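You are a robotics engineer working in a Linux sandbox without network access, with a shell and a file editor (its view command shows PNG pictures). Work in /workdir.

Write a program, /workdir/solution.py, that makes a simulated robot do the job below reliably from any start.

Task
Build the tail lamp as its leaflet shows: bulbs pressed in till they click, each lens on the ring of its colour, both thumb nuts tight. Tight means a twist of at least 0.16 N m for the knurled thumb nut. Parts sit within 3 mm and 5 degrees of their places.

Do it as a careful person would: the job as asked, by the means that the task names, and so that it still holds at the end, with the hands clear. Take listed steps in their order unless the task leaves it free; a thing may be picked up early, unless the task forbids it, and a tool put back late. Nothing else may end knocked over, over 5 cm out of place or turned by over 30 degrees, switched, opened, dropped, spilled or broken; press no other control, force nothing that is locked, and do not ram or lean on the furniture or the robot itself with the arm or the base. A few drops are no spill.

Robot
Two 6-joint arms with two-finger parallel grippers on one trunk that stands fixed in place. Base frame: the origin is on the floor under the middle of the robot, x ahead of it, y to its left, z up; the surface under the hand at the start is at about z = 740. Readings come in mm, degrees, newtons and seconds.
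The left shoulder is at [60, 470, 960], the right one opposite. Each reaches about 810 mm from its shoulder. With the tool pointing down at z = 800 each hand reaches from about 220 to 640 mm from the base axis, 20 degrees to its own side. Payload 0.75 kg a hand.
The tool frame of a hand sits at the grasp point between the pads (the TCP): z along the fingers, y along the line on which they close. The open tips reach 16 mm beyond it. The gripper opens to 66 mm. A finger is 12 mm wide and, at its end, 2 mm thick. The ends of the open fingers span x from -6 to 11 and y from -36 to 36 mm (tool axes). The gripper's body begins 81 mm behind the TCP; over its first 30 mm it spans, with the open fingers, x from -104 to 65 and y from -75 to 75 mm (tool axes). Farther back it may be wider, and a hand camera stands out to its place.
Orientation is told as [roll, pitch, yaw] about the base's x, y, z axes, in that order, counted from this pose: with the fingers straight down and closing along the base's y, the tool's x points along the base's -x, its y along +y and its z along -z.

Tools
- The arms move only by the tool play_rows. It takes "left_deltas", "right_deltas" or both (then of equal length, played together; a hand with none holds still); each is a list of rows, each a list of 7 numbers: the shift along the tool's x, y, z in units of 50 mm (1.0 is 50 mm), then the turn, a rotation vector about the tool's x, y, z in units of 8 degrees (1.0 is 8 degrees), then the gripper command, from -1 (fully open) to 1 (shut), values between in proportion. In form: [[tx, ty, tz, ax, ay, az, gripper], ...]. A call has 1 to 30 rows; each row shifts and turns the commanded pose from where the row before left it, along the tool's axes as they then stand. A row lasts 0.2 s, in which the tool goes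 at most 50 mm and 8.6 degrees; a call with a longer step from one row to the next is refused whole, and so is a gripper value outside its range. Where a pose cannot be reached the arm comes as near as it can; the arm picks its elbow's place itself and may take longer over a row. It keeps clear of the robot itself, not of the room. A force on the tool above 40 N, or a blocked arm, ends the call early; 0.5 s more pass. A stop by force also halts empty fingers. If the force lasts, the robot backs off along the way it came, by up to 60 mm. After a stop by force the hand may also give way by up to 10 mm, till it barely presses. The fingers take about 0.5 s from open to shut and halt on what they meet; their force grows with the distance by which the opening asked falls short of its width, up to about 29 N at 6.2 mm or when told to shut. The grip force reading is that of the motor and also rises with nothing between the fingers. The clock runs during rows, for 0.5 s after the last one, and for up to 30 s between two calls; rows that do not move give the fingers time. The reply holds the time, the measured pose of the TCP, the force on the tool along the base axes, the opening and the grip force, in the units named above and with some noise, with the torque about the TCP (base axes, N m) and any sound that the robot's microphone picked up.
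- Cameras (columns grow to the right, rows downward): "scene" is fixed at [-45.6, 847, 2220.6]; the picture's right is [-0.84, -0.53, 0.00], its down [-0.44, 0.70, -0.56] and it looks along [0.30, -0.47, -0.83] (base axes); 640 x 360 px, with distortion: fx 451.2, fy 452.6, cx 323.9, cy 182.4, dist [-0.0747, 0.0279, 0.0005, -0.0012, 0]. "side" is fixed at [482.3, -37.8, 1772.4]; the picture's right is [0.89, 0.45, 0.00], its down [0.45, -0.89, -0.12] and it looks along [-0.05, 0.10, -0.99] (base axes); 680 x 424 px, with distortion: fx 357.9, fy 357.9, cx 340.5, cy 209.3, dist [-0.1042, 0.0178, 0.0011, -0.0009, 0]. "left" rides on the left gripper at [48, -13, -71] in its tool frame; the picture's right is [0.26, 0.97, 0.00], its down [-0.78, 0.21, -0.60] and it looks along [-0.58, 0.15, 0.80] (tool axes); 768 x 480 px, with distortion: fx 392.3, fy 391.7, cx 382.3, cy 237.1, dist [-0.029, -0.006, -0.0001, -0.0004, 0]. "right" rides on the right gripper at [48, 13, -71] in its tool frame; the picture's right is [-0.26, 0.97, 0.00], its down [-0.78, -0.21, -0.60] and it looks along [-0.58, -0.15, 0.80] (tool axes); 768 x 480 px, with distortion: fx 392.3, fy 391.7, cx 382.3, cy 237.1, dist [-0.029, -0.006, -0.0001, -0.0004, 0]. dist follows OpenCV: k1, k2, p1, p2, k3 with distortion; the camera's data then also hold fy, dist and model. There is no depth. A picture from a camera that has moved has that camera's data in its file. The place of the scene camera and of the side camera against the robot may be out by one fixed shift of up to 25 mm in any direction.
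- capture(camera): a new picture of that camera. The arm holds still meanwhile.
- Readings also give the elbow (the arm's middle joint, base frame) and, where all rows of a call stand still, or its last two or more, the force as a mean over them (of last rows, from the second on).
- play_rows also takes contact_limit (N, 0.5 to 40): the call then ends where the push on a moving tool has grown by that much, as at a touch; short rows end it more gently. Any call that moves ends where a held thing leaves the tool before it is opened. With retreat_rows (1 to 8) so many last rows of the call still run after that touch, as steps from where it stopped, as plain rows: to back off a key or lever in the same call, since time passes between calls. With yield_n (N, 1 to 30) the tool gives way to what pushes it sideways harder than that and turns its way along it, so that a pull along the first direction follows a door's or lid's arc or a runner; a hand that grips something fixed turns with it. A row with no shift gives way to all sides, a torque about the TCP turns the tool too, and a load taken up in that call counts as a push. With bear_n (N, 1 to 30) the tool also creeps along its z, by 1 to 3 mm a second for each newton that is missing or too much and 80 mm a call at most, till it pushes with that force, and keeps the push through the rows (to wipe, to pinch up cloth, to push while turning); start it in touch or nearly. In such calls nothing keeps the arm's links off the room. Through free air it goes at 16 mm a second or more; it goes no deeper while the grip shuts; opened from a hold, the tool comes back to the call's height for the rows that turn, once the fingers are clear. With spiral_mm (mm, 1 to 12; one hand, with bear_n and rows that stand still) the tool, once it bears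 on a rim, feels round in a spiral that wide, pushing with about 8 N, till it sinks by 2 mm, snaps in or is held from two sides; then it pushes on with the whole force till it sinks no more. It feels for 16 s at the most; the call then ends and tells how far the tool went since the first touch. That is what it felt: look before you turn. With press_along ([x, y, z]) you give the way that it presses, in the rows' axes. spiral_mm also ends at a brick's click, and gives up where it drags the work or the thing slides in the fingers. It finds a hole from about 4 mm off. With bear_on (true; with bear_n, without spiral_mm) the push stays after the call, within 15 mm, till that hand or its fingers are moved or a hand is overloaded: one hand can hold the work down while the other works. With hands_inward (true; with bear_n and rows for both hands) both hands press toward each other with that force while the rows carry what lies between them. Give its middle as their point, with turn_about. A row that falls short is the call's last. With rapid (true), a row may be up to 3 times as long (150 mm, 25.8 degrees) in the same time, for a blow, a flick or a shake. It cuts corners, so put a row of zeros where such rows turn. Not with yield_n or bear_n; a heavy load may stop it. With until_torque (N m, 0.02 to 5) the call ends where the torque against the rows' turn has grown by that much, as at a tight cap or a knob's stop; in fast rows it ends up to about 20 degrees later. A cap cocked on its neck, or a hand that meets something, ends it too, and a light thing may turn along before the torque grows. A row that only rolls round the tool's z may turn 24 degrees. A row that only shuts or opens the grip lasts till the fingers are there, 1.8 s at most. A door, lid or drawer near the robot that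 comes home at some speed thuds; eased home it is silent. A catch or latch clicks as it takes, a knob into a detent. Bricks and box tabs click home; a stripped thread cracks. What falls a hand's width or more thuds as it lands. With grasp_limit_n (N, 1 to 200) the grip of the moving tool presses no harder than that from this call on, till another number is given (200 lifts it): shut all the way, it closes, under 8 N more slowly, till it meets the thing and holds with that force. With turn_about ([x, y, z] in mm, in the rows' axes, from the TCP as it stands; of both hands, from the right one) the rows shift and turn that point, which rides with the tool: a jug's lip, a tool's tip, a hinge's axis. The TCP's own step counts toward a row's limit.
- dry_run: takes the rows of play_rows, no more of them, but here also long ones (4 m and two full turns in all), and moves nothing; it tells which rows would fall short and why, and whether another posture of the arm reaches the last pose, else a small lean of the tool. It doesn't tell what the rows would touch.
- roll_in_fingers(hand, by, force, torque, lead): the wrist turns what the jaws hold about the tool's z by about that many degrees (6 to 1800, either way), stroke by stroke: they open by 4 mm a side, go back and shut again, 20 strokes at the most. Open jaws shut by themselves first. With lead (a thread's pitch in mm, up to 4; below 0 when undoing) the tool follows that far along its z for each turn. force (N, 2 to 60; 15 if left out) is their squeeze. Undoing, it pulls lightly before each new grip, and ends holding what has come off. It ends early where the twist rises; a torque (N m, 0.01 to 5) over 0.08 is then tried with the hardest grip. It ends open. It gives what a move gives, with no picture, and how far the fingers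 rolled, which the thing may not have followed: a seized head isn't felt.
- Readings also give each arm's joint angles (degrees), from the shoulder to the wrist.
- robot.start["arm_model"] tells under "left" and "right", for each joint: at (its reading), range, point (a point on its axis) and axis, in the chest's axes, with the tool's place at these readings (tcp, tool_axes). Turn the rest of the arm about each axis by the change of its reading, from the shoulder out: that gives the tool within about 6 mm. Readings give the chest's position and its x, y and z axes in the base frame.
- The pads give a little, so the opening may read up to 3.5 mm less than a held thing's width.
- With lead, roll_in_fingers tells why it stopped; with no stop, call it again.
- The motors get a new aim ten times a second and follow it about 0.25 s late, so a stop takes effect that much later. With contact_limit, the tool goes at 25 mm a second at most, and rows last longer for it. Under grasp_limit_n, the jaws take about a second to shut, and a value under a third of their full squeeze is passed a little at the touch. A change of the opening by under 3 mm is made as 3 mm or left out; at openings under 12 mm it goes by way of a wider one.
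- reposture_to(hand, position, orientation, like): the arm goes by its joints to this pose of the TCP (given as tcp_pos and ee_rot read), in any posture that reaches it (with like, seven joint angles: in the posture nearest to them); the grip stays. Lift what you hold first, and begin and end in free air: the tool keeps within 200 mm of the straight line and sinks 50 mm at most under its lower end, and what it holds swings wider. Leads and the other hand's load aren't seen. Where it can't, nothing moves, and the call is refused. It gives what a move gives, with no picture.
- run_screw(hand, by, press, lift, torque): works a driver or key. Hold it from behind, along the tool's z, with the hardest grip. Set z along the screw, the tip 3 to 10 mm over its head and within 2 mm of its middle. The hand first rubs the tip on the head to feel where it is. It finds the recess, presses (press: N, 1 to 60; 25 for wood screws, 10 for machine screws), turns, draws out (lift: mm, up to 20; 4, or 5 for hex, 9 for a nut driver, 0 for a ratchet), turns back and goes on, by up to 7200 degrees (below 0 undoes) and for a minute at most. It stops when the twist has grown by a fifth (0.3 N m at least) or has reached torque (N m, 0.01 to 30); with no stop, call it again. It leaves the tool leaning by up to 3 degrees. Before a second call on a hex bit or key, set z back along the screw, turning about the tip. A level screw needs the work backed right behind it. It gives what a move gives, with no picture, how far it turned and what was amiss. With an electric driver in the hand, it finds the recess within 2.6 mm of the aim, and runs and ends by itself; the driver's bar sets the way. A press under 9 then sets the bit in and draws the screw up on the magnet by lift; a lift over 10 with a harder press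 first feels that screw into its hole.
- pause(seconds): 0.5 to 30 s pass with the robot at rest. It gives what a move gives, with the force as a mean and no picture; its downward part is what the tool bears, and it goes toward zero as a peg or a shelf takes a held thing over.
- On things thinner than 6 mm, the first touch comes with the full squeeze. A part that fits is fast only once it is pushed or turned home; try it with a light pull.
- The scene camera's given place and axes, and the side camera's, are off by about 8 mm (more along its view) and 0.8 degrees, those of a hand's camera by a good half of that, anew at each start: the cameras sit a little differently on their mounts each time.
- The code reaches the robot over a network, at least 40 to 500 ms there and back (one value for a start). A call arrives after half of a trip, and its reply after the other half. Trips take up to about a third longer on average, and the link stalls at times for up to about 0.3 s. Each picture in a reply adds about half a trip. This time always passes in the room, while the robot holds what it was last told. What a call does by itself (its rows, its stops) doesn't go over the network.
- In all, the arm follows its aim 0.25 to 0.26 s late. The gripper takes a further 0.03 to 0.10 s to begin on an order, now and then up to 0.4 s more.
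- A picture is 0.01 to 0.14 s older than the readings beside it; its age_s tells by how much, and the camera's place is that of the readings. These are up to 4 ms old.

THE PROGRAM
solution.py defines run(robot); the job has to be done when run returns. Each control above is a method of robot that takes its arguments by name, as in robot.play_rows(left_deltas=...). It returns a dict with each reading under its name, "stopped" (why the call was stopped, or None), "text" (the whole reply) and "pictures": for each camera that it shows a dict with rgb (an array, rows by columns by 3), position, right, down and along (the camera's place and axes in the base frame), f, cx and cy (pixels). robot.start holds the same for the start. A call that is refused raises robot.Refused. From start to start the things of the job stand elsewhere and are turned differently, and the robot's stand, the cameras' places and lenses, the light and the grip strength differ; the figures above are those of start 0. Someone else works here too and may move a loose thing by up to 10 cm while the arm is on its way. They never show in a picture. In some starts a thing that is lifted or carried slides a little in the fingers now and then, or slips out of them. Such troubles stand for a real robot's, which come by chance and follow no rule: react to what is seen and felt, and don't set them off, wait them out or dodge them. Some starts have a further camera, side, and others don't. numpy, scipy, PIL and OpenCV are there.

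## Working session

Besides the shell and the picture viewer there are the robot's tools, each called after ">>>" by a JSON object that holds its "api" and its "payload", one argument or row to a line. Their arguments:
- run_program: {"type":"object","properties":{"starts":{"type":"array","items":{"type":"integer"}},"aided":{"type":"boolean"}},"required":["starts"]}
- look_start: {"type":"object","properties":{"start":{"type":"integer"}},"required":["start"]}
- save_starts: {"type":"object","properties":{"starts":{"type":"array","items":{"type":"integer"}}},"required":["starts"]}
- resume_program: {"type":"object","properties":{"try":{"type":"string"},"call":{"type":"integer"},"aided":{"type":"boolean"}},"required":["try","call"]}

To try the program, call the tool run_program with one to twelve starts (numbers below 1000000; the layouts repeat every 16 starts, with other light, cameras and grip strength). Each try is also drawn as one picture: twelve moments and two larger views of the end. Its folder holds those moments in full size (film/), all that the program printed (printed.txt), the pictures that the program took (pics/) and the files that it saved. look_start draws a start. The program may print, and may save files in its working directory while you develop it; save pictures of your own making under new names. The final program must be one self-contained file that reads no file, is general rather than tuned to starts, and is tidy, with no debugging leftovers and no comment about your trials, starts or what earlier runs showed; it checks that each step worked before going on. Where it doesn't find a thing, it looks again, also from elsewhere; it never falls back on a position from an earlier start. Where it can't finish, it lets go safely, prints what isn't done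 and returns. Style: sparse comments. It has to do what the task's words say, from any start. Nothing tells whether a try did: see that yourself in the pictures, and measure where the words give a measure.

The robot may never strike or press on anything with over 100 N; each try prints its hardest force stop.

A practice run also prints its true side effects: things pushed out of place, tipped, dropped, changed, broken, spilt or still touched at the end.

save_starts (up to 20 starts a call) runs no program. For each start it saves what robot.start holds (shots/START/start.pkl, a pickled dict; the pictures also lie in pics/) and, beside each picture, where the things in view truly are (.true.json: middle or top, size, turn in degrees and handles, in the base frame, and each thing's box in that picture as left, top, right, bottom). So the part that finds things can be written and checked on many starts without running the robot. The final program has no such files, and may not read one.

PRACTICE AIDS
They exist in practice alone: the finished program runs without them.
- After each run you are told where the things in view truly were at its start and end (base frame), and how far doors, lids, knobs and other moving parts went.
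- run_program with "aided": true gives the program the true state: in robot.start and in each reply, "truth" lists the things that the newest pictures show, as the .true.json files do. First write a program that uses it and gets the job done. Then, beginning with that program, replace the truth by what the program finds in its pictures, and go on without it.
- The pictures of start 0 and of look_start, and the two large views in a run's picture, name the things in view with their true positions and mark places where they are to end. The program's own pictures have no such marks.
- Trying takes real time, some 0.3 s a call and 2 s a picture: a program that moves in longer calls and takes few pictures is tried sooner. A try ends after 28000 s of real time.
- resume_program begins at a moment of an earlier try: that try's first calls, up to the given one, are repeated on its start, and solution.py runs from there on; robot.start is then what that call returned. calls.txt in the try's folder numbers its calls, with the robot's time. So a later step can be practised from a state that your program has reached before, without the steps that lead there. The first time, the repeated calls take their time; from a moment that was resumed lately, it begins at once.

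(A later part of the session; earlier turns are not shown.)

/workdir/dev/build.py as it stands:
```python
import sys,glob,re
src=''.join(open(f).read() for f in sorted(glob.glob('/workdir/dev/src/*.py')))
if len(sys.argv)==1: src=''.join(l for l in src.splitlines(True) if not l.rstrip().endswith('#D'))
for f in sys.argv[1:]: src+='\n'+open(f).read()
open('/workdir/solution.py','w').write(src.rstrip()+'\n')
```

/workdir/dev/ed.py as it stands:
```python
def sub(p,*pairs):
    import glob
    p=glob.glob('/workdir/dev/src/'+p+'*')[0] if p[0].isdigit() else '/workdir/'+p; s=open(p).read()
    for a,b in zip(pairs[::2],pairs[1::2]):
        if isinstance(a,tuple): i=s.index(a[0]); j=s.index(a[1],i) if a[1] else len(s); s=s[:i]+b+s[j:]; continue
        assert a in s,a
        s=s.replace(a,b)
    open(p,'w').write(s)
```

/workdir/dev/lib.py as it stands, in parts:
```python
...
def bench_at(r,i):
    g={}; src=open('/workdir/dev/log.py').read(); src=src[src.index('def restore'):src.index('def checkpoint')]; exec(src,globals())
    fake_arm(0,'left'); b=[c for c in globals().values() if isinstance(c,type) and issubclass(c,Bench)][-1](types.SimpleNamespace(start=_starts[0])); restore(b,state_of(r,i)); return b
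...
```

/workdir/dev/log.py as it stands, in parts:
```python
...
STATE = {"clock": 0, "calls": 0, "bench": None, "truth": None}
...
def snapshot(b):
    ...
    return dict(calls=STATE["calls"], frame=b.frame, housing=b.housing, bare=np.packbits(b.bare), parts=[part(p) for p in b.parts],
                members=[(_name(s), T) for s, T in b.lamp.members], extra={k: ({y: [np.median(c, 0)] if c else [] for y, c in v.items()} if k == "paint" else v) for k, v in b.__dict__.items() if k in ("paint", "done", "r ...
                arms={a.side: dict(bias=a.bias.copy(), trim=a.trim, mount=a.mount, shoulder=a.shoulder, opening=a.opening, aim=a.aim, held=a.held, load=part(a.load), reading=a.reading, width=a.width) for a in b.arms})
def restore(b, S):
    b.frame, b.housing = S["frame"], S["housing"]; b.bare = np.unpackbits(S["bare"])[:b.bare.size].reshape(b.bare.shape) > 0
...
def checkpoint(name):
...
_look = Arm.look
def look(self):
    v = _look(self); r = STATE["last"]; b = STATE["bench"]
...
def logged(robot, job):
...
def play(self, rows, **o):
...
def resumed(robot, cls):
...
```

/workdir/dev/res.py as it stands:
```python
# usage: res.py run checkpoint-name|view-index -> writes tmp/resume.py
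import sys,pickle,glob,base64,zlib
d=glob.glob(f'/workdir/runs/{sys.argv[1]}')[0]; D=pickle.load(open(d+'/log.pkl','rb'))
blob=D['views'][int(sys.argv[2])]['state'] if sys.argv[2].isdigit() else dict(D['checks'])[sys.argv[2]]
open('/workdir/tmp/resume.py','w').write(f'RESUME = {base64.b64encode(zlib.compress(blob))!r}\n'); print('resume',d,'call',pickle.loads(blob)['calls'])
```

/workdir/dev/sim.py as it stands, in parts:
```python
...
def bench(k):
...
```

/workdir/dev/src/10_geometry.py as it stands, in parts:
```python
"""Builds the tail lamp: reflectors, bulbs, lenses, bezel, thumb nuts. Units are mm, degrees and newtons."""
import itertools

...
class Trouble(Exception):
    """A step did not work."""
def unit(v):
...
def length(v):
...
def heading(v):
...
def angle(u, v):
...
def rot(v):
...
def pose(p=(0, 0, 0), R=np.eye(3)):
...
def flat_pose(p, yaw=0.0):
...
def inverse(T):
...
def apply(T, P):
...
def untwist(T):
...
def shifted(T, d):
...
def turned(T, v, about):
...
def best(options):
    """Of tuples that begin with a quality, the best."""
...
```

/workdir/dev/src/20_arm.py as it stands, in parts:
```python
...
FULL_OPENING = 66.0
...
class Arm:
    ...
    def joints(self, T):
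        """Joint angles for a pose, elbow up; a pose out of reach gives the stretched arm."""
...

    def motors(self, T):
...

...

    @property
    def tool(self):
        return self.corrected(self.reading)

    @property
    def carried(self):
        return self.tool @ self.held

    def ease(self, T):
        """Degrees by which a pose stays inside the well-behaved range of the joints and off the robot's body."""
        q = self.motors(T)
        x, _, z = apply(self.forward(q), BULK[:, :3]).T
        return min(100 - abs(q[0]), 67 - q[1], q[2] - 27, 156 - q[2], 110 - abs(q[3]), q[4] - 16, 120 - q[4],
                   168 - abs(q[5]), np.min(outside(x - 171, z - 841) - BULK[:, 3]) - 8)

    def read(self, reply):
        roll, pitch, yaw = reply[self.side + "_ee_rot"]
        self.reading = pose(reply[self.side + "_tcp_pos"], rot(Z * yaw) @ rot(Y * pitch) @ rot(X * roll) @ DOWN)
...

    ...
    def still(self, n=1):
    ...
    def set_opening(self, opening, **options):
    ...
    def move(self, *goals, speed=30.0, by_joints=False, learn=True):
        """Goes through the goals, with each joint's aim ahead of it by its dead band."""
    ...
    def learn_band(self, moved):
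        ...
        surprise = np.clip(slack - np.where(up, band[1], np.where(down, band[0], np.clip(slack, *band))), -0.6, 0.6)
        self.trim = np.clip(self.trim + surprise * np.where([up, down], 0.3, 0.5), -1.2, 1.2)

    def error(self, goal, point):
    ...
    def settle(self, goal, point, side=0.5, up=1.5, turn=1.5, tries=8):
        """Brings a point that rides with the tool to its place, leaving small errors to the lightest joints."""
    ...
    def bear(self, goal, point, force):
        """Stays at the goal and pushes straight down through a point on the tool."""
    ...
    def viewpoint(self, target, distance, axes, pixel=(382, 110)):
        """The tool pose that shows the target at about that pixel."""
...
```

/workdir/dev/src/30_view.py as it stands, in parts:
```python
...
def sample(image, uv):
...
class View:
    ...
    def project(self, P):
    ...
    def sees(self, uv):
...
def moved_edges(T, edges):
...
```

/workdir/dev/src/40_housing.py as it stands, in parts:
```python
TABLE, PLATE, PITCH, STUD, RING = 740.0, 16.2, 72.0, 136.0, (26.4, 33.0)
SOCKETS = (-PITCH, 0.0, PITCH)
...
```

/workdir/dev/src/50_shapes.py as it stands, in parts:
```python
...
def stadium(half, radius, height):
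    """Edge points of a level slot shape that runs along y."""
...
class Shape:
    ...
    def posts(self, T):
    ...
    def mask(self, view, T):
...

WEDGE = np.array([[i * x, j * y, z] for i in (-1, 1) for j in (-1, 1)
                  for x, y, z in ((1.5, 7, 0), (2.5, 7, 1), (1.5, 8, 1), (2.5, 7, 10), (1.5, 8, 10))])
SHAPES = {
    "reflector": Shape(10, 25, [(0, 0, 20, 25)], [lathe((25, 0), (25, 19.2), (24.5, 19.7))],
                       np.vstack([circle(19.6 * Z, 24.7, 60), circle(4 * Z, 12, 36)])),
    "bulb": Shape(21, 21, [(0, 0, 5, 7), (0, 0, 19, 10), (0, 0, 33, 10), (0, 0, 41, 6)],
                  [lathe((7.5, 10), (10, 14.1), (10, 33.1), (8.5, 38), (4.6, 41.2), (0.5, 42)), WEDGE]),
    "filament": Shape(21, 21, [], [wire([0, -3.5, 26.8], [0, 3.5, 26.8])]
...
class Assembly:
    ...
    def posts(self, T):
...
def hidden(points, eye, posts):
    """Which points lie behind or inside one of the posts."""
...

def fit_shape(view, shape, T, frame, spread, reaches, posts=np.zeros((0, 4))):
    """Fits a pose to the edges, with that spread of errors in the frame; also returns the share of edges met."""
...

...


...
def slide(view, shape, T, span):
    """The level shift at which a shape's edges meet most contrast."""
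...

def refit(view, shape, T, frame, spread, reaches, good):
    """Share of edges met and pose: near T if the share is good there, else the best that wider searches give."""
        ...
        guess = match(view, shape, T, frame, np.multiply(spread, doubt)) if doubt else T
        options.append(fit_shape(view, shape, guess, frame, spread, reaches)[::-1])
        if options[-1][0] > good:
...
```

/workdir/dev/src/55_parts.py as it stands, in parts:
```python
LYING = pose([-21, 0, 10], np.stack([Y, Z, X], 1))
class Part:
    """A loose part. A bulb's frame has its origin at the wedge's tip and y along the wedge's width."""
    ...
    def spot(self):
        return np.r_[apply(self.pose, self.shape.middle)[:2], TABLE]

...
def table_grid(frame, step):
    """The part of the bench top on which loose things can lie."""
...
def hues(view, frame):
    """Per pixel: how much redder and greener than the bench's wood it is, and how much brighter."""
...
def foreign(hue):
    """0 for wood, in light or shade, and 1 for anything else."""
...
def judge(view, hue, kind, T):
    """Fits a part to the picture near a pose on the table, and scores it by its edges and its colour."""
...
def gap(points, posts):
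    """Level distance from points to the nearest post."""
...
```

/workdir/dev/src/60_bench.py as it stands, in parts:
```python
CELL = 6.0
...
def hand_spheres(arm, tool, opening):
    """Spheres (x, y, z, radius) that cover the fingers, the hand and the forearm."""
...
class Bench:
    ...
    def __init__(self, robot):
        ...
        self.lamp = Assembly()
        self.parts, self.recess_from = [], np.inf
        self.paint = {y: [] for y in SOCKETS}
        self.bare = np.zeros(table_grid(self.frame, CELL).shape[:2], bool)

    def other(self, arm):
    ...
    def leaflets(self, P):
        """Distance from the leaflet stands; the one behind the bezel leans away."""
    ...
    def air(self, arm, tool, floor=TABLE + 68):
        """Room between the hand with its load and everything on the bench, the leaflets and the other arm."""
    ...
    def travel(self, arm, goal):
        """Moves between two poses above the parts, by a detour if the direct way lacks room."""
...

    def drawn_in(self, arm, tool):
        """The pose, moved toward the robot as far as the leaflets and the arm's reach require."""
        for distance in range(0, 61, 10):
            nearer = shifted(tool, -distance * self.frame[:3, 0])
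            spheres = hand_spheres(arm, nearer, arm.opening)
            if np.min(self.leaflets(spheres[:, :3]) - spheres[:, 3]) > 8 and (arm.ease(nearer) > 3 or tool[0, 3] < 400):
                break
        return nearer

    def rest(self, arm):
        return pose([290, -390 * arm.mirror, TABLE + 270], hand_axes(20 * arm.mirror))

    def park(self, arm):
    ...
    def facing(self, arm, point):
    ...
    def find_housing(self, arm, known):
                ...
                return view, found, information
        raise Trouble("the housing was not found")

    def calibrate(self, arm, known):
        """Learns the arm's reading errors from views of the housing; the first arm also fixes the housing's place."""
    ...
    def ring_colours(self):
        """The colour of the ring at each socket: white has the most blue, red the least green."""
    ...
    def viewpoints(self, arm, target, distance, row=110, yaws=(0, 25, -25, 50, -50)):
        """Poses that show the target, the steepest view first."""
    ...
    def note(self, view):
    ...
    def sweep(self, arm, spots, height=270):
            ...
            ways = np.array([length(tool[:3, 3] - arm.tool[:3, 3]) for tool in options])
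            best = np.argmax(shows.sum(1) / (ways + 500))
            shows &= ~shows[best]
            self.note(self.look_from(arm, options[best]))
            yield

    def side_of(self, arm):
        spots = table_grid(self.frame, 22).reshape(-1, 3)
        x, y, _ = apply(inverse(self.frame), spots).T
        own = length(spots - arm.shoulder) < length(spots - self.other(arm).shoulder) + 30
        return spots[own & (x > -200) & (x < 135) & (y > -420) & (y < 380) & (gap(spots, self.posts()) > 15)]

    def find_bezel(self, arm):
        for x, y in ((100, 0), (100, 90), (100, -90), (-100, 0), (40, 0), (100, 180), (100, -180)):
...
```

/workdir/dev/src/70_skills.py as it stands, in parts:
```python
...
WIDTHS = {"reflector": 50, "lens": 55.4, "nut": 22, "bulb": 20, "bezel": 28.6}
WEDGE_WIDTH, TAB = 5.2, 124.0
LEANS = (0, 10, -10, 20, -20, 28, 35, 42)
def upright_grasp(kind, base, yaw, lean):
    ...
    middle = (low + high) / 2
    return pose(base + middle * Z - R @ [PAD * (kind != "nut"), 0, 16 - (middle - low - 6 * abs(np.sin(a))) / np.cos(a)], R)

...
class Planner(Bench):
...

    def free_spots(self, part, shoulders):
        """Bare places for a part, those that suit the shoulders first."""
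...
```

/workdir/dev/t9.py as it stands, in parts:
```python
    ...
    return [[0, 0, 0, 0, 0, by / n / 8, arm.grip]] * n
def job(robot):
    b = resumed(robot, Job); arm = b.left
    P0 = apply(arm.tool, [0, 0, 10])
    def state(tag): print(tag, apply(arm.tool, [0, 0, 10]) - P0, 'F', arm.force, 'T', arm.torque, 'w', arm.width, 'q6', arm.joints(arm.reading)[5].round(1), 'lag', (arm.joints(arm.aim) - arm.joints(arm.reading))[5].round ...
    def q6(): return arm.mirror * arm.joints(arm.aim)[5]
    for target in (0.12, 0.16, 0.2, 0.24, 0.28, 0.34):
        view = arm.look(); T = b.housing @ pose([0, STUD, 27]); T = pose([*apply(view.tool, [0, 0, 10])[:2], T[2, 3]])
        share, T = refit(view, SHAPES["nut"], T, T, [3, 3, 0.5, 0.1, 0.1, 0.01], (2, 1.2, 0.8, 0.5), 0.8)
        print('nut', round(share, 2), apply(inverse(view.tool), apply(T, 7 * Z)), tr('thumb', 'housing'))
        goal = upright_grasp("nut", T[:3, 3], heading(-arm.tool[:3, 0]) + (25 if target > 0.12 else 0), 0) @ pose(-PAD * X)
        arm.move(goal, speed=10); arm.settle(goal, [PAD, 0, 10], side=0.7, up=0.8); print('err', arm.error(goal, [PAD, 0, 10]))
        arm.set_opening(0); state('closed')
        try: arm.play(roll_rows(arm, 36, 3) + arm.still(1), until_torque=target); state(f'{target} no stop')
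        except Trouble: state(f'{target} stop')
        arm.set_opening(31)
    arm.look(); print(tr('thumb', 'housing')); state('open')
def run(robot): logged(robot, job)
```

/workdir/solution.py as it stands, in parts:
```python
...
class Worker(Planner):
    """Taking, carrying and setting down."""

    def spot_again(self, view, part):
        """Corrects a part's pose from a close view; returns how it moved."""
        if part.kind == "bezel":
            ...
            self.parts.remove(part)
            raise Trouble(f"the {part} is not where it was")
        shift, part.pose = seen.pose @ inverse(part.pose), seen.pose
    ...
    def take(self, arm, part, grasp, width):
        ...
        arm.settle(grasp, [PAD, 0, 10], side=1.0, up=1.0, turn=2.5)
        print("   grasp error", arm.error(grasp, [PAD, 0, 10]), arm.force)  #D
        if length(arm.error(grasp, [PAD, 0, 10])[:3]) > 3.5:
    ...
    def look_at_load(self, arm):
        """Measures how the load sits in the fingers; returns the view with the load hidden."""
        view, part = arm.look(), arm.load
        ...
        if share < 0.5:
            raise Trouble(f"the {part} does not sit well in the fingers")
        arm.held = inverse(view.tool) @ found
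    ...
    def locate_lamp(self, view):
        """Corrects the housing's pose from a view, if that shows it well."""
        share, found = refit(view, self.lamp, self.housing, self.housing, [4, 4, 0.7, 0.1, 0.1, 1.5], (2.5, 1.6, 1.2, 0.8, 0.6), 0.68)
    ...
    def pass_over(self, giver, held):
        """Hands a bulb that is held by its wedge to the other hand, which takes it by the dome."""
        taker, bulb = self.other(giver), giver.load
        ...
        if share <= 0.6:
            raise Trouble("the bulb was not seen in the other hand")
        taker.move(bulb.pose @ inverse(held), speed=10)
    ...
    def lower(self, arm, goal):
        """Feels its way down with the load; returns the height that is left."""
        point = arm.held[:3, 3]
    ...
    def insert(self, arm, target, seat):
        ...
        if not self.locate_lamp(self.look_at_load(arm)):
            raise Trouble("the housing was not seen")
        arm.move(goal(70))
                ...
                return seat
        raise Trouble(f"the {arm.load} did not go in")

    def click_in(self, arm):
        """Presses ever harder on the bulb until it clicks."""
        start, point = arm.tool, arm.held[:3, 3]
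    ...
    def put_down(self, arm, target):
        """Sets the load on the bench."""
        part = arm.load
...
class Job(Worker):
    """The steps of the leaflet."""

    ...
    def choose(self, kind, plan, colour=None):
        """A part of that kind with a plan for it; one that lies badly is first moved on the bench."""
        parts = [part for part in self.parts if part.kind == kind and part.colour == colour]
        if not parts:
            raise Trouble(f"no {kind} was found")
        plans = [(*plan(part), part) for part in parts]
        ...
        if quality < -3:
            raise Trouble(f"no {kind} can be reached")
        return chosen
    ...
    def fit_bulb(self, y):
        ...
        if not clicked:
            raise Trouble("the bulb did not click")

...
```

```bash
cd /workdir && cp -r dev/src tmp/src_before_job && python - <<'E'
exec(open('dev/ed.py').read())
sub('20','-1.2, 1.2)','-3, 3)',
'''    def look(self):''','''    @property
    def roll(self):
        return self.mirror * self.joints(self.aim)[5]

    def roll_to(self, roll, step=22, **options):
        """Turns the last joint alone; tells whether the twist stopped it."""
        by = roll - self.roll
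        n = int(abs(by) / step) + 1
        self.aim = self.aim @ pose(R=rot(Z * by))
        try:
            self.play([[0.0] * 5 + [float(by / n / 8), self.grip]] * n + self.still(), **options)
        except Trouble:
            if "torque" not in self.stopped:
                raise
        return bool(self.stopped)

    def look(self):''')
sub('50','def refit(view, shape, T, frame, spread, reaches, good):','def refit(view, shape, T, frame, spread, reaches, good, posts=NO_POSTS):',
'fit_shape(view, shape, guess, frame, spread, reaches)[::-1]','fit_shape(view, shape, guess, frame, spread, reaches, posts)[::-1]',
'posts=np.zeros((0, 4))):','posts=NO_POSTS):','WEDGE = np','NO_POSTS = np.zeros((0, 4))\nWEDGE = np')
sub('55',"        return np.r_[apply(self.pose, self.shape.middle)[:2], TABLE]",
'''        return np.r_[apply(self.pose, self.shape.middle)[:2], TABLE if self.kind == "bulb" else self.pose[2, 3]]''',
('def find_bezel',None),'''def search_outline(view, frame, lines, allowed):
    """The level pose at which an outline best parts wood from other things; allowed picks places by x and y."""
    grid = table_grid(frame, 2)
    uv = view.project(grid + 16 * Z)
    x, y, _ = np.moveaxis(apply(inverse(frame), grid), -1, 0)
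    marks = np.float32((sample(foreign(hues(view, frame)), uv) - 0.3) * view.sees(uv))
    options = []
    for yaw in range(-30, 31, 3):
        points, _, out = moved_edges(flat_pose([0, 0, 0], yaw), lines)
        template = np.zeros((171, 171), np.float32)
        for side in (-1, 1):
            cells = np.round((points + 3 * side * out) / 2).astype(int) + 85
            np.add.at(template, (cells[:, 0], cells[:, 1]), -side)
        fit = cv2.filter2D(marks, -1, template, borderType=cv2.BORDER_CONSTANT) * allowed(x, y)
        options.append((fit.max(), flat_pose(grid.reshape(-1, 3)[fit.argmax()], heading(frame[:3, 0]) + yaw)))
    return best(options)[1]


def find_bezel(view, frame):
    """The best match for the bezel that lies apart from the housing, with its share of edges as its score."""
    T = search_outline(view, frame, SHAPES["bezel"].lines, lambda x, y: np.abs(x) > 60)
    options = []
    for y, z in itertools.product(SOCKETS, (8, 0)):
        guess = T @ pose([0, y, z])
        found, share = fit_shape(view, SHAPES["bezel"], guess, guess, [6, 6, 0.1, 0.01, 0.01, 3], (4, 3, 2, 1.2, 0.8))
        shown = view.sees(view.project(apply(found, SHAPES["bezel"].corners))).mean()
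        options.append(Part("bezel", found, share * min(1, shown + 0.3) - 0.05 * (z == 0)))
    return max(options, key=lambda part: part.score)

''')
sub('60',('    def drawn_in','    def rest'),'''    def drawn_in(self, arm, tool):
        """The pose, moved toward the robot as far as the leaflets and the arm's reach require."""
        way = unit(unit((arm.shoulder - tool[:3, 3]) * [1, 1, 0]) - self.frame[:3, 0])
        for distance in range(0, 71, 10):
            nearer = shifted(tool, distance * way)
            spheres = hand_spheres(arm, nearer, arm.opening)
            if np.min(self.leaflets(spheres[:, :3]) - spheres[:, 3]) > 8 and arm.motors(nearer)[2] > 30:
                break
        return nearer

''',
'''    def side_of(self, arm):
        spots = table_grid(self.frame, 22).reshape(-1, 3)
        x, y, _ = apply(inverse(self.frame), spots).T
        own = length(spots - arm.shoulder) < length(spots - self.other(arm).shoulder) + 30
        return spots[own & (x > -200) & (x < 135) & (y > -420) & (y < 380) & (gap(spots, self.posts()) > 15)]
''','''    def side_of(self, arm, margin=0):
        spots = table_grid(self.frame, 22).reshape(-1, 3)
        x, y, _ = apply(inverse(self.frame), spots).T
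        own = length(spots - arm.shoulder) < length(spots - self.other(arm).shoulder) + 30
        inside = (x > -200 - margin) & (x < 135 + margin / 3) & (y > -420 - margin) & (y < 380 + margin)
        return spots[own & inside & (gap(spots, self.posts()) > 15)]

    def nearest(self, point):
        return min(self.arms, key=lambda arm: length(point - arm.shoulder))

    def known(self, kind, colour=None):
        return [part for part in self.parts if part.kind == kind and part.colour == colour]

    def search(self, kind, colour=None):
        """Looks for a missing part: first where one was last, then over the whole bench."""
        first, count = self.nearest(self.lost_at), len(self.known(kind, colour))
        for reach, height in ((130, 250), (1000, 230), (1000, 310)):
            for arm in (first, self.other(first)):
                spots = self.side_of(arm, 45)
                spots = spots[length(spots - self.lost_at) < reach]
                if len(spots) > 3:
                    self.park(self.other(arm))
                    if any(len(self.known(kind, colour)) > count for _ in self.sweep(arm, spots, height)):
                        return
''',
'''        self.parts, self.recess_from = [], np.inf
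''','''        self.parts, self.recess_from, self.lost_at = [], np.inf, self.frame[:3, 3]
''',
'''            best = np.argmax(shows.sum(1) / (ways + 500))
            shows &= ~shows[best]
            self.note(self.look_from(arm, options[best]))''','''            choice = np.argmax(shows.sum(1) / (ways + 500))
            shows &= ~shows[choice]
            self.note(self.look_from(arm, options[choice]))''')
sub('70','[PAD * (kind != "nut"), 0,','[1 if kind == "nut" else PAD, 0,',
'''    def free_spots(''','''    def tab_grasp(self, arm, y):
        """The tool pose at the fitted bezel's tab by that stud, leaning away from the lamp."""
        inward = -np.sign(y) * self.housing[:3, 1]
        tab = apply(self.housing, Z * (SEATS["bezel"] + 0.5)) - TAB * inward
        tools = {lean: upright_grasp("bezel", tab, heading(inward), lean) for lean in range(10, 46, 5)}
        return best((min(arm.ease(tool), 12) - abs(lean - 27) / 10, tool) for lean, tool in tools.items())[1]

    def free_spots(''',
'WEDGE_WIDTH, TAB','SEATS = {"reflector": 16, "bulb": 18, "lens": 16, "bezel": 19, "nut": 27}\nWEDGE_WIDTH, TAB')
E
cat > dev/src/75_worker.py <<'E'
ENTRY = {"reflector": 12, "bulb": 10, "lens": 20, "bezel": 15, "nut": 1}


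class Worker(Planner):
    """Taking, carrying and setting down."""

    def spot_again(self, view, part):
        """Corrects a part's pose from a close view; returns how it moved."""
        if part.kind == "bezel":
            share, found = refit(view, part.shape, part.pose, part.pose, [4, 4, 0.7, 0.1, 0.1, 1.5], (2.5, 1.6, 1.2, 0.8), 0.8,
                                 self.lamp.posts(self.housing))
            seen = Part("bezel", found, share)
        else:
            hue = hues(view, self.frame)
            seen = judge(view, hue, part.kind, part.pose)
            if seen.edges < 0.75:
                second = judge(view, hue, part.kind, shifted(part.pose, slide(view, part.shape, part.pose, 12)))
                seen = max(seen, second, key=lambda option: option.edges)
        print("   spot", part, seen.colour, round(seen.score, 2), round(seen.edges, 2), seen.spot - part.spot)  #D
        if seen.edges < 0.55:
            self.parts.remove(part)
            raise Trouble(f"the {part} is not where it was")
        shift, part.pose = seen.pose @ inverse(part.pose), seen.pose
        return shift

    def reach(self, arm, grasp, what):
        """Lowers the open fingers round something."""
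        arm.move(grasp, speed=12)
        arm.settle(grasp, [PAD, 0, 10], side=1.0, up=1.0, turn=2.5)
        print("   grasp error", arm.error(grasp, [PAD, 0, 10]), arm.force)  #D
        if length(arm.error(grasp, [PAD, 0, 10])[:3]) > 3.5:
            raise Trouble(f"the fingers did not get round the {what}")

    def take(self, arm, part, grasp, width):
        self.park(self.other(arm))
        arm.opening, self.lost_at = wider(width), part.spot
        self.travel(arm, self.drawn_in(arm, backed(grasp, (TABLE + 92 - grasp[2, 3]) / -grasp[2, 2])))
        grasp = self.spot_again(arm.look(), part) @ grasp
        arm.move(backed(grasp, 22 + 1.2 * part.shape.middle[2] * (part.kind != "bulb")))
        grasp = self.spot_again(arm.look(), part) @ grasp
        self.reach(arm, grasp, part)
        self.close_on(arm, part, width)
        self.parts.remove(part)
        high = shifted(grasp, (TABLE + 84 - part.pose[2, 3]) * Z)
        arm.move(shifted(grasp, (25 + 2 * (part.pose[2, 3] - TABLE > 12) * 14) * Z), self.drawn_in(arm, high), speed=20)

    def squeeze(self, arm, width, what):
        arm.set_opening(0)
        print("   width", arm.width, arm.force)  #D
        if not -4 < arm.width - width < 2:
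            arm.set_opening(wider(width))
            raise Trouble(f"the {what} was not gripped")

    def close_on(self, arm, part, width):
        held = inverse(arm.tool) @ part.pose
        self.squeeze(arm, width, part)
        if width == WEDGE_WIDTH or part.kind == "bezel":
            held = turned(held, np.degrees(np.cross(held[:3, 0], Y)) * np.sign(held[1, 0]), np.array([PAD, 0, 10]))
        arm.load, arm.held = part, shifted(held, -apply(held, part.shape.middle)[1] * Y)

    def look_at_load(self, arm):
        """Measures how the load sits in the fingers; returns the view with the load hidden."""
        view, part = arm.look(), arm.load
        share, found = refit(view, ClearBulb if part.kind == "bulb" else part.shape, view.tool @ arm.held,
                             view.tool @ pose([PAD, 0, 5]), [2, 0.6, 2, 0.7, 4, 0.7], (1.2, 0.8, 0.5, 0.5), 0.86,
                             self.lamp.posts(self.housing) if part.kind == "bezel" else NO_POSTS)
        print("   in hand", round(share, 2), untwist(inverse(arm.held) @ inverse(view.tool) @ found))  #D
        if share < 0.5:
            raise Trouble(f"the {part} does not sit well in the fingers")
        arm.held = inverse(view.tool) @ found
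        view.clear &= 1 - cv2.dilate(part.shape.mask(view, found), np.ones((9, 9), np.uint8))
        return view

    def locate_lamp(self, view, guess=None):
        """Corrects the housing's pose from a view, if that shows it well."""
        guess = self.housing if guess is None else guess
        share, found = refit(view, self.lamp, guess, guess, [4, 4, 0.7, 0.1, 0.1, 1.5], (2.5, 1.6, 1.2, 0.8, 0.6), 0.68)
        print("   lamp", round(share, 2), untwist(inverse(self.housing) @ found))  #D
        if share > 0.55:
            self.housing = flat_pose([*found[:2, 3], TABLE], heading(found[:3, 0]))
        return share > 0.55

    def find_lamp(self, arm):
        """Looks for the housing from higher up, also where it may have been moved to."""
        for yaw, distance in ((35, 320), (60, 350), (10, 300)):
            for tool in itertools.islice(self.viewpoints(arm, apply(self.housing, Z * PLATE), distance, 100, [yaw]), 1):
                view = self.look_from(arm, tool)
                guess = search_outline(view, self.frame, stadium(113, 43, 0), lambda x, y: np.hypot(x, y) < 130)
                if self.locate_lamp(view, guess) or self.locate_lamp(view):
                    return
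        raise Trouble("the housing was not found")

    def pass_over(self, giver, held):
        """Hands a bulb that is held by its wedge to the other hand, which takes it by the dome."""
        taker, bulb = self.other(giver), giver.load
        place, held = self.meeting(giver, held)
        self.travel(giver, place @ inverse(giver.held))
        if giver.held[0, 2] > 0:
            self.look_at_load(giver)
        taker.opening, seen = 36, giver.carried
        self.travel(taker, backed(seen @ inverse(held), 110))
        for distance in (45, 18):
            taker.move(backed(seen @ inverse(held), distance), speed=15)
            share, found = refit(taker.look(), ClearBulb, seen, seen @ pose(21 * Z), [2, 2, 2, 2, 1, 1], (1.5, 1, 0.7, 0.5), 0.8)
            print("   seen", round(share, 2), untwist(inverse(seen) @ found))  #D
            if share > 0.6:
                seen = found
        if share <= 0.6:
            raise Trouble("the bulb was not seen in the other hand")
        taker.move(seen @ inverse(held), speed=10)
        taker.settle(seen @ inverse(held), [PAD, 0, 5], side=0.9, up=1.0)
        self.close_on(taker, Part("bulb", seen, 1), WIDTHS["bulb"])
        taker.load.pose, giver.load = pose(bulb.spot), None
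        giver.set_opening(26)
        giver.move(backed(giver.tool, 70))
        self.park(giver)

    def lower(self, arm, goal):
        """Feels its way down with the load; returns the height that is left."""
        point = arm.held[:3, 3]
        height, before = -arm.error(goal, point)[2], np.inf
        while before - height > 1.8 and height > -1.5:
            arm.move(shifted(goal, max(height - 5, -3.5) * Z), speed=4, learn=False)
            before, height = height, -arm.error(goal, point)[2]
            print("   down", -arm.error(goal, point), arm.force)  #D
        return height

    def insert(self, arm, target, place):
        """Brings the load down to a place on the housing; returns its seat, turned as the load is."""
        kind, entry = arm.load.kind, ENTRY[arm.load.kind]
        yaw = heading((inverse(self.housing) @ target @ arm.held)[:3, 0])
        seat = aim = flat_pose(place, 180 * round(yaw / 180) if kind in ("bulb", "bezel") else yaw)

        def goal(height):
            if kind == "nut":
                return pose(apply(self.housing, aim[:3, 3] + height * Z) - target[:3, :3] @ arm.held[:3, 3], target[:3, :3])
            return shifted(self.housing @ aim, height * Z) @ inverse(arm.held)
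        overview = arm.viewpoint(apply(self.housing, place), 230, target[:3, :3], (382, 60))
        self.travel(arm, goal(90) if kind == "bezel" else self.drawn_in(arm, overview))
        if not self.locate_lamp(self.look_at_load(arm)):
            raise Trouble("the housing was not seen")
        arm.move(goal(70 - 15 * (kind == "nut")))
        for attempt in range(7):
            arm.move(goal(68 if kind == "bezel" else entry + 11), speed=15)
            self.locate_lamp(self.look_at_load(arm))
            if kind == "bezel":
                aim = turned(seat, 0.3 * (attempt // 2) * (-1) ** attempt * Z, (inverse(self.housing) @ target)[:3, 3])
                arm.move(goal(52), speed=8)
                arm.settle(goal(52), arm.held[:3, 3], side=1.0, up=3, turn=0.5)
                arm.move(goal(entry + 11), speed=8)
            elif attempt > 1:
                aim = shifted(seat, 1.2 * rot(144 * attempt * Z)[0])
            for height in (entry + 6, entry + 3):
                arm.move(goal(height), speed=4)
            arm.settle(goal(entry + 3), arm.held[:3, 3], side=0.6, turn=0.3 if kind == "bezel" else 1.5)
            print("   entry", arm.error(goal(entry + 3), arm.held[:3, 3]), arm.force)  #D
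            if kind == "nut":
                arm.move(goal(-2), speed=3, learn=False)
                return seat
            if self.lower(arm, goal(0)) < (6.5 if kind == "bulb" else 5) and (kind != "bezel" or self.lies_level(arm)):
                return seat
        raise Trouble(f"the {arm.load} did not go in")

    def lies_level(self, arm):
        """Whether both ends of the held bezel are down."""
        self.look_at_load(arm)
        print("   ends", apply(arm.carried, [STUD * Y, -STUD * Y])[:, 2] - TABLE)  #D
        return apply(arm.carried, [STUD * Y, -STUD * Y])[:, 2].max() < TABLE + SEATS["bezel"] + 8

    def click_in(self, arm):
        """Presses ever harder on the bulb until it clicks."""
        start, point = arm.tool, arm.held[:3, 3]
        arm.heard = ""
        for force in range(6, 31, 3):
            arm.bear(shifted(start, (arm.tool - start)[2, 3] * Z), point, force)
            print("   press", force, -arm.error(start, point), arm.force)  #D
            if "snap" in arm.heard or "click" in arm.heard:
                break
        arm.bear(arm.tool, point, 1)
        return "snap" in arm.heard or "click" in arm.heard

    def let_go(self, arm):
        arm.load = None
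        arm.set_opening(min(arm.width + 11, FULL_OPENING))
        clear = backed(arm.tool, 40)
        arm.move(clear, self.drawn_in(arm, shifted(clear, max(TABLE + 100 - clear[2, 3], 0) * Z)), speed=18)

    def put_down(self, arm, target):
        """Sets the load on the bench."""
        part = arm.load
        self.travel(arm, self.drawn_in(arm, shifted(target, 84 * Z)))
        with contextlib.suppress(Trouble):
            self.look_at_load(arm)
        T = target @ arm.held
        if part.kind == "bulb":
            goal = shifted(target, (TABLE - apply(T, part.shape.corners)[:, 2].min()) * Z)
            part.pose = flat_pose([*apply(T, part.shape.middle)[:2], TABLE], heading(T[:3, 2])) @ LYING
        else:
            part.pose = flat_pose([*T[:2, 3], part.pose[2, 3] if part.kind == "bezel" else TABLE], heading(T[:3, 0]))
            goal = part.pose @ inverse(arm.held)
        arm.move(shifted(goal, 25 * Z), shifted(goal, 6 * Z), speed=15)
        self.lower(arm, goal)
        self.parts.append(part)
        self.let_go(arm)

    def set_aside(self, arm):
        """Puts the load back where it lay, or on another free place."""
        part = arm.load
        home = part.pose @ inverse(arm.held)
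        if part.kind != "bezel":
            spots = itertools.islice(self.free_spots(part, [arm.shoulder]), 4)
            home = best(self.best_setting(arm, part, [carried_over(home, part.spot, spot, turn) for turn in range(0, 360, 20)])
                        for spot in spots)[1]
        self.put_down(arm, home)


E
cat > dev/src/80_job.py <<'E'
NUT_START, NUT_REACH = 33, 578


class Job(Worker):
    """The steps of the leaflet."""

    def survey(self):
        self.park(self.right)
        for arm in self.arms:
            arm.bias = np.zeros_like(arm.bias)
            self.calibrate(arm, arm is self.right)
            if arm is self.left:
                self.find_bezel(arm)
            for _ in self.sweep(arm, self.side_of(arm)):
                pass
            self.park(arm)

    def choose(self, kind, plan, colour=None):
        """A part of that kind with a plan for it; one that lies badly is first moved on the bench."""
        if not self.known(kind, colour):
            self.search(kind, colour)
        parts = self.known(kind, colour)
        if not parts:
            raise Trouble(f"no {kind} was found")
        plans = [(*plan(part), part) for part in parts]
        print("   plans", [(round(float(p[0]), 1), round(float(p[-1].score), 2)) for p in plans])  #D
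        quality, *chosen = best((p[0] - 20 * max(0.7 - p[-1].score, 0), *p[1:]) for p in plans)
        if quality < 0:
            relay, *move = best((*self.plan_relay(part, plan), part) for part in parts)
            print("   relay", relay, [getattr(m, "side", None) or m[:3, 3] for m in move[:-1] if m is not None])  #D
            if relay > max(quality + 1, -3):
                arm, grasp, target, part = move
                self.take(arm, part, grasp, WIDTHS[kind])
                self.put_down(arm, target)
                quality, *chosen = *plan(part), part
        if quality < -3:
            raise Trouble(f"no {kind} can be reached")
        return chosen

    def offset(self, view, shape, seat, spread):
        """How far a fitted part lies from its seat, or None if the view does not show it there."""
        T = self.housing @ seat
        others = [other.posts(self.housing @ place) for other, place in self.lamp.members if place[2, 3] + 2 * other.middle[2] > 60]
        share, found = refit(view, shape, T, T, spread, (2, 1.2, 0.8), 0.6, np.vstack([NO_POSTS, *others]))
        print("   seated", round(share, 2), untwist(inverse(T) @ found))  #D
        return untwist(inverse(T) @ found) if share > 0.5 else None

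    def check_seated(self, arm, part, seat):
        """Adds a part that was let go to the lamp, if it shows on its seat; else it counts as loose again."""
        self.lamp.members.append((part.shape, seat))
        views = itertools.islice(self.viewpoints(arm, apply(self.housing, seat[:3, 3]), 220, 100, (40, 0)), 2)
        for tool in itertools.chain([None], views):
            view = arm.look() if tool is None else self.look_from(arm, tool)
            self.locate_lamp(view)
            offset = self.offset(view, part.shape, seat, [2, 2, 2, 1, 1, 0.01])
            if offset is not None and length(offset[:3]) < 3 and length(offset[3:]) < (2 if part.kind == "bezel" else 5):
                return
        self.lamp.members.pop()
        if offset is not None and part.kind != "bulb":
            part.pose = self.housing @ shifted(seat, seat[:3, :3] @ offset[:3])
            self.parts.append(part)
        raise Trouble(f"the {part} is not on its seat")

    def fit_round(self, kind, y, colour=None):
        place = np.array([0, y, SEATS[kind]], float)
        arm, grasp, target, part = self.choose(
            kind, lambda part: self.plan_move(part, apply(self.housing, place), self.arms), colour)
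        print("  ", arm.side, "lean", round(angle(grasp[:3, 2], -Z)), "yaw", round(heading(-target[:3, 0])))  #D
        self.take(arm, part, grasp, WIDTHS[kind])
        seat = self.insert(arm, target, place)
        self.let_go(arm)
        self.check_seated(arm, part, seat)

    def fit_reflector(self, y):
        self.fit_round("reflector", y)

    def fit_lens(self, y):
        self.fit_round("lens", y, self.ring_colours()[y])

    def fit_bulb(self, y):
        place = np.array([0, y, SEATS["bulb"]], float)
        giver, grasp, target, bulb = self.choose("bulb", lambda bulb: self.plan_bulb(bulb, self.housing @ pose(place)))
        arm = self.other(giver)
        self.take(giver, bulb, grasp, WEDGE_WIDTH)
        self.pass_over(giver, inverse(target) @ self.housing @ pose(place))
        for _ in range(3):
            seat = self.insert(arm, target, place)
            if self.click_in(arm):
                self.let_go(arm)
                self.lamp.members.append((bulb.shape, seat))
                return
            arm.move(shifted(arm.tool, 45 * Z), speed=10)
        raise Trouble("the bulb did not click")

    def fit_bezel(self):
        if not self.known("bezel"):
            self.park(self.right)
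            self.find_bezel(self.left)
        bezel, place = self.known("bezel")[0], SEATS["bezel"] * Z
        yaw = heading((inverse(self.housing) @ bezel.pose)[:3, 0])
        quality, arm, grasp, target = self.plan_bezel(bezel, self.housing @ flat_pose(place, 180 * round(yaw / 180)))
        print("   plan", quality, arm.side, angle(grasp[:3, 2], -Z))  #D
        self.take(arm, bezel, grasp, WIDTHS["bezel"])
        self.bare &= gap(table_grid(self.frame, CELL), bezel.posts[:3]) > 0
        seat = self.insert(arm, target, place)
        self.let_go(arm)
        self.check_seated(arm, bezel, seat)

    def stud(self, y):
        return apply(self.housing, [0, y, 0])

    def straddle(self, arm, y):
        """Sets the open fingers on both sides of the bezel's tab by that stud."""
        arm.opening = 46
        self.travel(arm, self.drawn_in(arm, backed(self.tab_grasp(arm, y), 90)))
        if not self.locate_lamp(arm.look()):
            raise Trouble("the housing was not seen")
        arm.move(backed(self.tab_grasp(arm, y), 30))
        self.reach(arm, self.tab_grasp(arm, y), "bezel")

    def bring_in_reach(self, y):
        """Draws the lamp a little nearer if an upright hand cannot reach that stud; returns the arm for it."""
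        arm = self.nearest(self.stud(y))
        toward = (arm.shoulder - self.stud(y)) * [1, 1, 0]
        if length(toward) > NUT_REACH + 6:
            x, along, _ = unit(toward) @ self.housing[:3, :3]
            shift = np.array([2.5 * x, along, 0]) * (length(toward) - NUT_REACH) / (2.5 * x * x + along * along)
            for share in np.linspace(1, 0, 21):
                goal = self.housing @ flat_pose(share * shift * [0.5, 1, 0], -np.degrees(share * shift[0] / (2 * y)))
                if length(goal[:3, 3] - self.frame[:3, 3]) < 40:
                    break
            self.park(self.other(arm))
            self.straddle(arm, y)
            self.squeeze(arm, WIDTHS["bezel"], "bezel")
            arm.move(goal @ inverse(self.housing) @ arm.tool, speed=4, learn=False)
            self.housing = goal
            self.let_go(arm)
            self.find_lamp(arm)
        return arm

    def stroke(self, arm, end, step, torque):
        """Grips the nut, turns it to that roll and opens; tells whether the twist reached the torque."""
        self.squeeze(arm, WIDTHS["nut"], "nut")
        reached = arm.roll_to(end, step, until_torque=torque)
        print("   stroke", reached, torque, round(arm.roll), arm.width, arm.torque[2], round(apply(arm.tool, 16 * Z)[2] - TABLE, 1))  #D
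        arm.set_opening(31)
        return reached

    def start_nut(self, y):
        arm, place = self.bring_in_reach(y), np.array([0, y, NUT_START], float)
        _, grasp, target, nut = self.choose("nut", lambda nut: self.plan_move(nut, apply(self.housing, place), [arm], [0]))
        self.take(arm, nut, grasp, WIDTHS["nut"])
        seat = self.insert(arm, target, place)
        arm.load = None
        self.stroke(arm, 150, 15, 0.15)
        arm.roll_to(-120)
        self.stroke(arm, 30, 15, 0.15)
        self.let_go(arm)
        self.check_seated(arm, nut, shifted(seat, -Z))

    def nut_grasp(self, arm, y, offset):
        """The upright pose at the nut on that stud, with the nut that far toward the pads' middle."""
        base = self.stud(y) + (SEATS["nut"] + 0.5) * Z
        return upright_grasp("nut", base, self.facing(arm, base), 0) @ pose((1 - offset) * X)

    def tighten_nut(self, y):
        arm = self.nearest(self.stud(y))
        helper, arm.opening = self.other(arm), 36
        self.travel(arm, self.drawn_in(arm, backed(self.nut_grasp(arm, y, 0), 70)))
        self.straddle(helper, -y)
        helper.set_opening(32)
        self.locate_lamp(arm.look())
        arm.move(backed(self.nut_grasp(arm, y, 0), 22))
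        self.locate_lamp(arm.look())
        self.reach(arm, self.nut_grasp(arm, y, 0), "nut")
        for _ in range(13):
            if self.stroke(arm, 135, 15, 0.1):
                break
            arm.roll_to(-135)
            sunk = TABLE + SEATS["nut"] + 3.5 - apply(arm.tool, 16 * Z)[2]
            if abs(sunk) > 1.5:
                arm.move(shifted(arm.tool, sunk * Z), speed=4)
        else:
            raise Trouble("the nut does not run down")
        seat = pose([0, y, SEATS["nut"]])
        self.lamp.members[-1] = (SHAPES["nut"], seat)

        def heave(torque):
            arm.roll_to(0)
            self.locate_lamp(arm.look())
            self.reach(arm, self.nut_grasp(arm, y, 2.5), "nut")
            return self.stroke(arm, arm.roll + 22, 3, torque)
        if not any(heave(0.2) for _ in range(5)):
            raise Trouble("the nut is not tight")
        if not all([heave(0.3), heave(0.3)]):
            heave(0.3)
        self.let_go(arm)
        self.let_go(helper)
        self.park(helper)
        view = arm.look()
        self.locate_lamp(view)
        offset = self.offset(view, SHAPES["nut"], seat, [0.3, 0.3, 3, 0.1, 0.1, 0.01])
        if offset is None or offset[2] > 2.5:
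            raise Trouble("the nut is not down")

    def free_hands(self):
        """Backs both hands off and sets down what they hold."""
        for arm in sorted(self.arms, key=lambda arm: arm.load is not None):
            arm.play(arm.still())
            if arm.load and arm.width > 2:
                arm.move(shifted(arm.tool, max(TABLE + 84 - arm.carried[2, 3], 0) * Z), speed=12)
                self.set_aside(arm)
            elif self.air(arm, arm.tool) < 15 or arm.load:
                self.lost_at = arm.tool[:3, 3] * [1, 1, 0] + TABLE * Z if arm.load else self.lost_at
                self.let_go(arm)
            self.park(arm)

    def attempt(self, step, *arguments):
        for tries in range(5):
            try:
                if tries:
                    self.free_hands()
                    if step != self.survey:
                        self.find_lamp(self.nearest(self.housing[:3, 3]))
                return step(*arguments)
            except (Trouble, self.robot.Refused) as trouble:
                print("!! trouble:", trouble)  #D
                reason = trouble
        raise Trouble(reason)

    def steps(self):
        yield "finding the parts", self.survey
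        for name, step in (("reflector", self.fit_reflector), ("bulb", self.fit_bulb), ("lens", self.fit_lens)):
            for y, side in zip(SOCKETS[::-1], ("left", "middle", "right")):
                yield f"{side} {name}", step, y
        yield "bezel", self.fit_bezel
        for y, side in ((STUD, "left"), (-STUD, "right")):
            yield f"starting the {side} nut", self.start_nut, y
            yield f"tightening the {side} nut", self.tighten_nut, y


def run(robot):
    job = Job(robot)
    steps = list(job.steps())
    try:
        while steps:
            job.attempt(*steps[0][1:])
            steps.pop(0)
    except Trouble as trouble:
        print(f"Stopped: {trouble}. Not done: {', '.join(step[0] for step in steps)}.")
    for _ in range(3):
        with contextlib.suppress(Trouble, robot.Refused):
            return job.free_hands()
E
python - <<'E'
exec(open('/workdir/dev/ed.py').read())
sub('10','import itertools','import contextlib\nimport itertools')
sub('75','(25 + 2 * (part.pose[2, 3] - TABLE > 12) * 14) * Z','(55 if part.pose[2, 3] > TABLE + 12 else 25) * Z')
sub('dev/log.py','("paint", "done", "recess_from")','("paint", "done", "recess_from", "lost_at")')
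open('/workdir/dev/full.py','w').write('''
def job(robot):
    b = resumed(robot, Job) if "RESUME" in globals() else Job(robot)
    STATE["bench"] = b
    steps = list(b.steps())
    for i in range(getattr(b, "done", 0) if "FROM" not in globals() else FROM, min(len(steps), globals().get("UPTO", 99))):
        b.done = i; checkpoint(str(i)); print("##", i, steps[i][0])
        try:
            b.attempt(*steps[i][1:])
        except Trouble as t:
            print("GAVE UP", steps[i][0], t); b.free_hands(); print("GAVE UP", steps[i][0], t); return
        if i == 0:
            print([(str(p), round(float(p.score), 2)) for p in b.parts], b.ring_colours()); STATE["verbose"] = True
    b.free_hands(); b.done = i + 1; checkpoint("end"); print("ALL DONE, troubles:", open("out.txt").read().count("!! trouble"))
def run(robot): logged(robot, job)
''')
E
python dev/res.py 013_start10 lenses; echo "FROM = 10" >> tmp/resume.py; python dev/build.py dev/log.py tmp/resume.py dev/full.py; python -c "import solution"
```

```text
resume /workdir/runs/013_start10 call 465
```

>>> {"api": "resume_program", "payload": {
  "try": "013_start10",
  "call": 465
}}

```text
start 10: the program ran to its end; ended at 1422 s after 289 calls; force stops 0; side effects: none; picture: runs/021_start10/film.png
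truly, at the start (base frame, mm): tail lamp housing middle [434.0, 15.0, 757.0], turned -89.0 degrees; lamp reflector middle [308.0, 381.0, 750.0], turned -30.0 degrees; orange lens middle [316.0, -347.0, 765.0], turned -20.0 degrees; lamp reflector middle [430.0, 331.0, 750.0], turned 14.0 degrees; red lens middle [324.0, -110.0, 765.0], turned 134.0 degrees; lamp reflector middle [552.0, 370.0, 750.0], turned -144.0 degrees; white lens middle [435.0, -283.0, 765.0], turned 77.0 degrees; chrome bezel middle [544.0, 54.0, 752.0], turned -89.0 degrees; wedge bulb middle [530.0, 262.0, 750.0], turned 27.0 degrees; wedge bulb middle [473.0, 243.0, 750.0], turned 92.0 degrees; wedge bulb middle [408.0, -179.0, 750.0], turned 146.0 degrees; knurled thumb nut middle [407.0, 248.0, 747.0], turned -162.0 degrees; knurled thumb nut middle [517.0, -213.0, 747.0], turned 66.0 degrees; tail lamp leaflet middle [752.0, 181.0, 873.0], turned -81.0 degrees; dirty filter middle [456.0, -463.0, 762.0], turned -86.0 degrees
truly, at the end (base frame, mm): tail lamp housing middle [436.0, 21.0, 757.0], turned -93.0 degrees; orange lens middle [446.0, 92.0, 781.0], turned -83.0 degrees; red lens middle [443.0, 20.0, 781.0], turned 174.0 degrees; lamp reflector middle [439.0, -52.0, 766.0], turned 131.0 degrees; white lens middle [440.0, -51.0, 781.0], turned 87.0 degrees; chrome bezel middle [444.0, 20.0, 763.0], turned -93.0 degrees; wedge bulb middle [439.0, -52.0, 779.0], turned 87.0 degrees; knurled thumb nut middle [450.0, 156.0, 774.0], turned 83.0 degrees; knurled thumb nut middle [435.0, -116.0, 774.0], turned 17.0 degrees; dirty filter middle [456.0, -463.0, 762.0], turned -86.0 degrees; wing nut middle [430.0, -639.0, 873.0], turned -89.0 degrees; air cleaner lid middle [432.0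, -699.0, 866.0], turned -89.0 degrees; new filter middle [432.0, -699.0, 836.0], turned -89.0 degrees; kit box leaflet middle [684.0, -313.0, 873.0], turned 91.0 degrees
truly, parts that move: blue kit box left lid wing turns from 90 (shut) to 0 (open) degrees: 0 at the start, 0 to 0 on the way, 0 at the end; blue kit box left back ear turns from 90 (shut) to 0 (open) degrees: 0 at the start, 0 to 0 on the way, 0 at the end; blue kit box left side turns from 90 (shut) to 0 (open) degrees: 0 at the start, 0 to 0 on the way, 0 at the end; blue kit box left front ear turns from 90 (shut) to 0 (open) degrees: -0 at the start, -0 to -0 on the way, -0 at the end
== checkpoint end call 754 view 35 clock 1421.5
ALL DONE, troubles: 0
calls 754 pictures 35 clock 1421.5 real 1121 cpu 27
```

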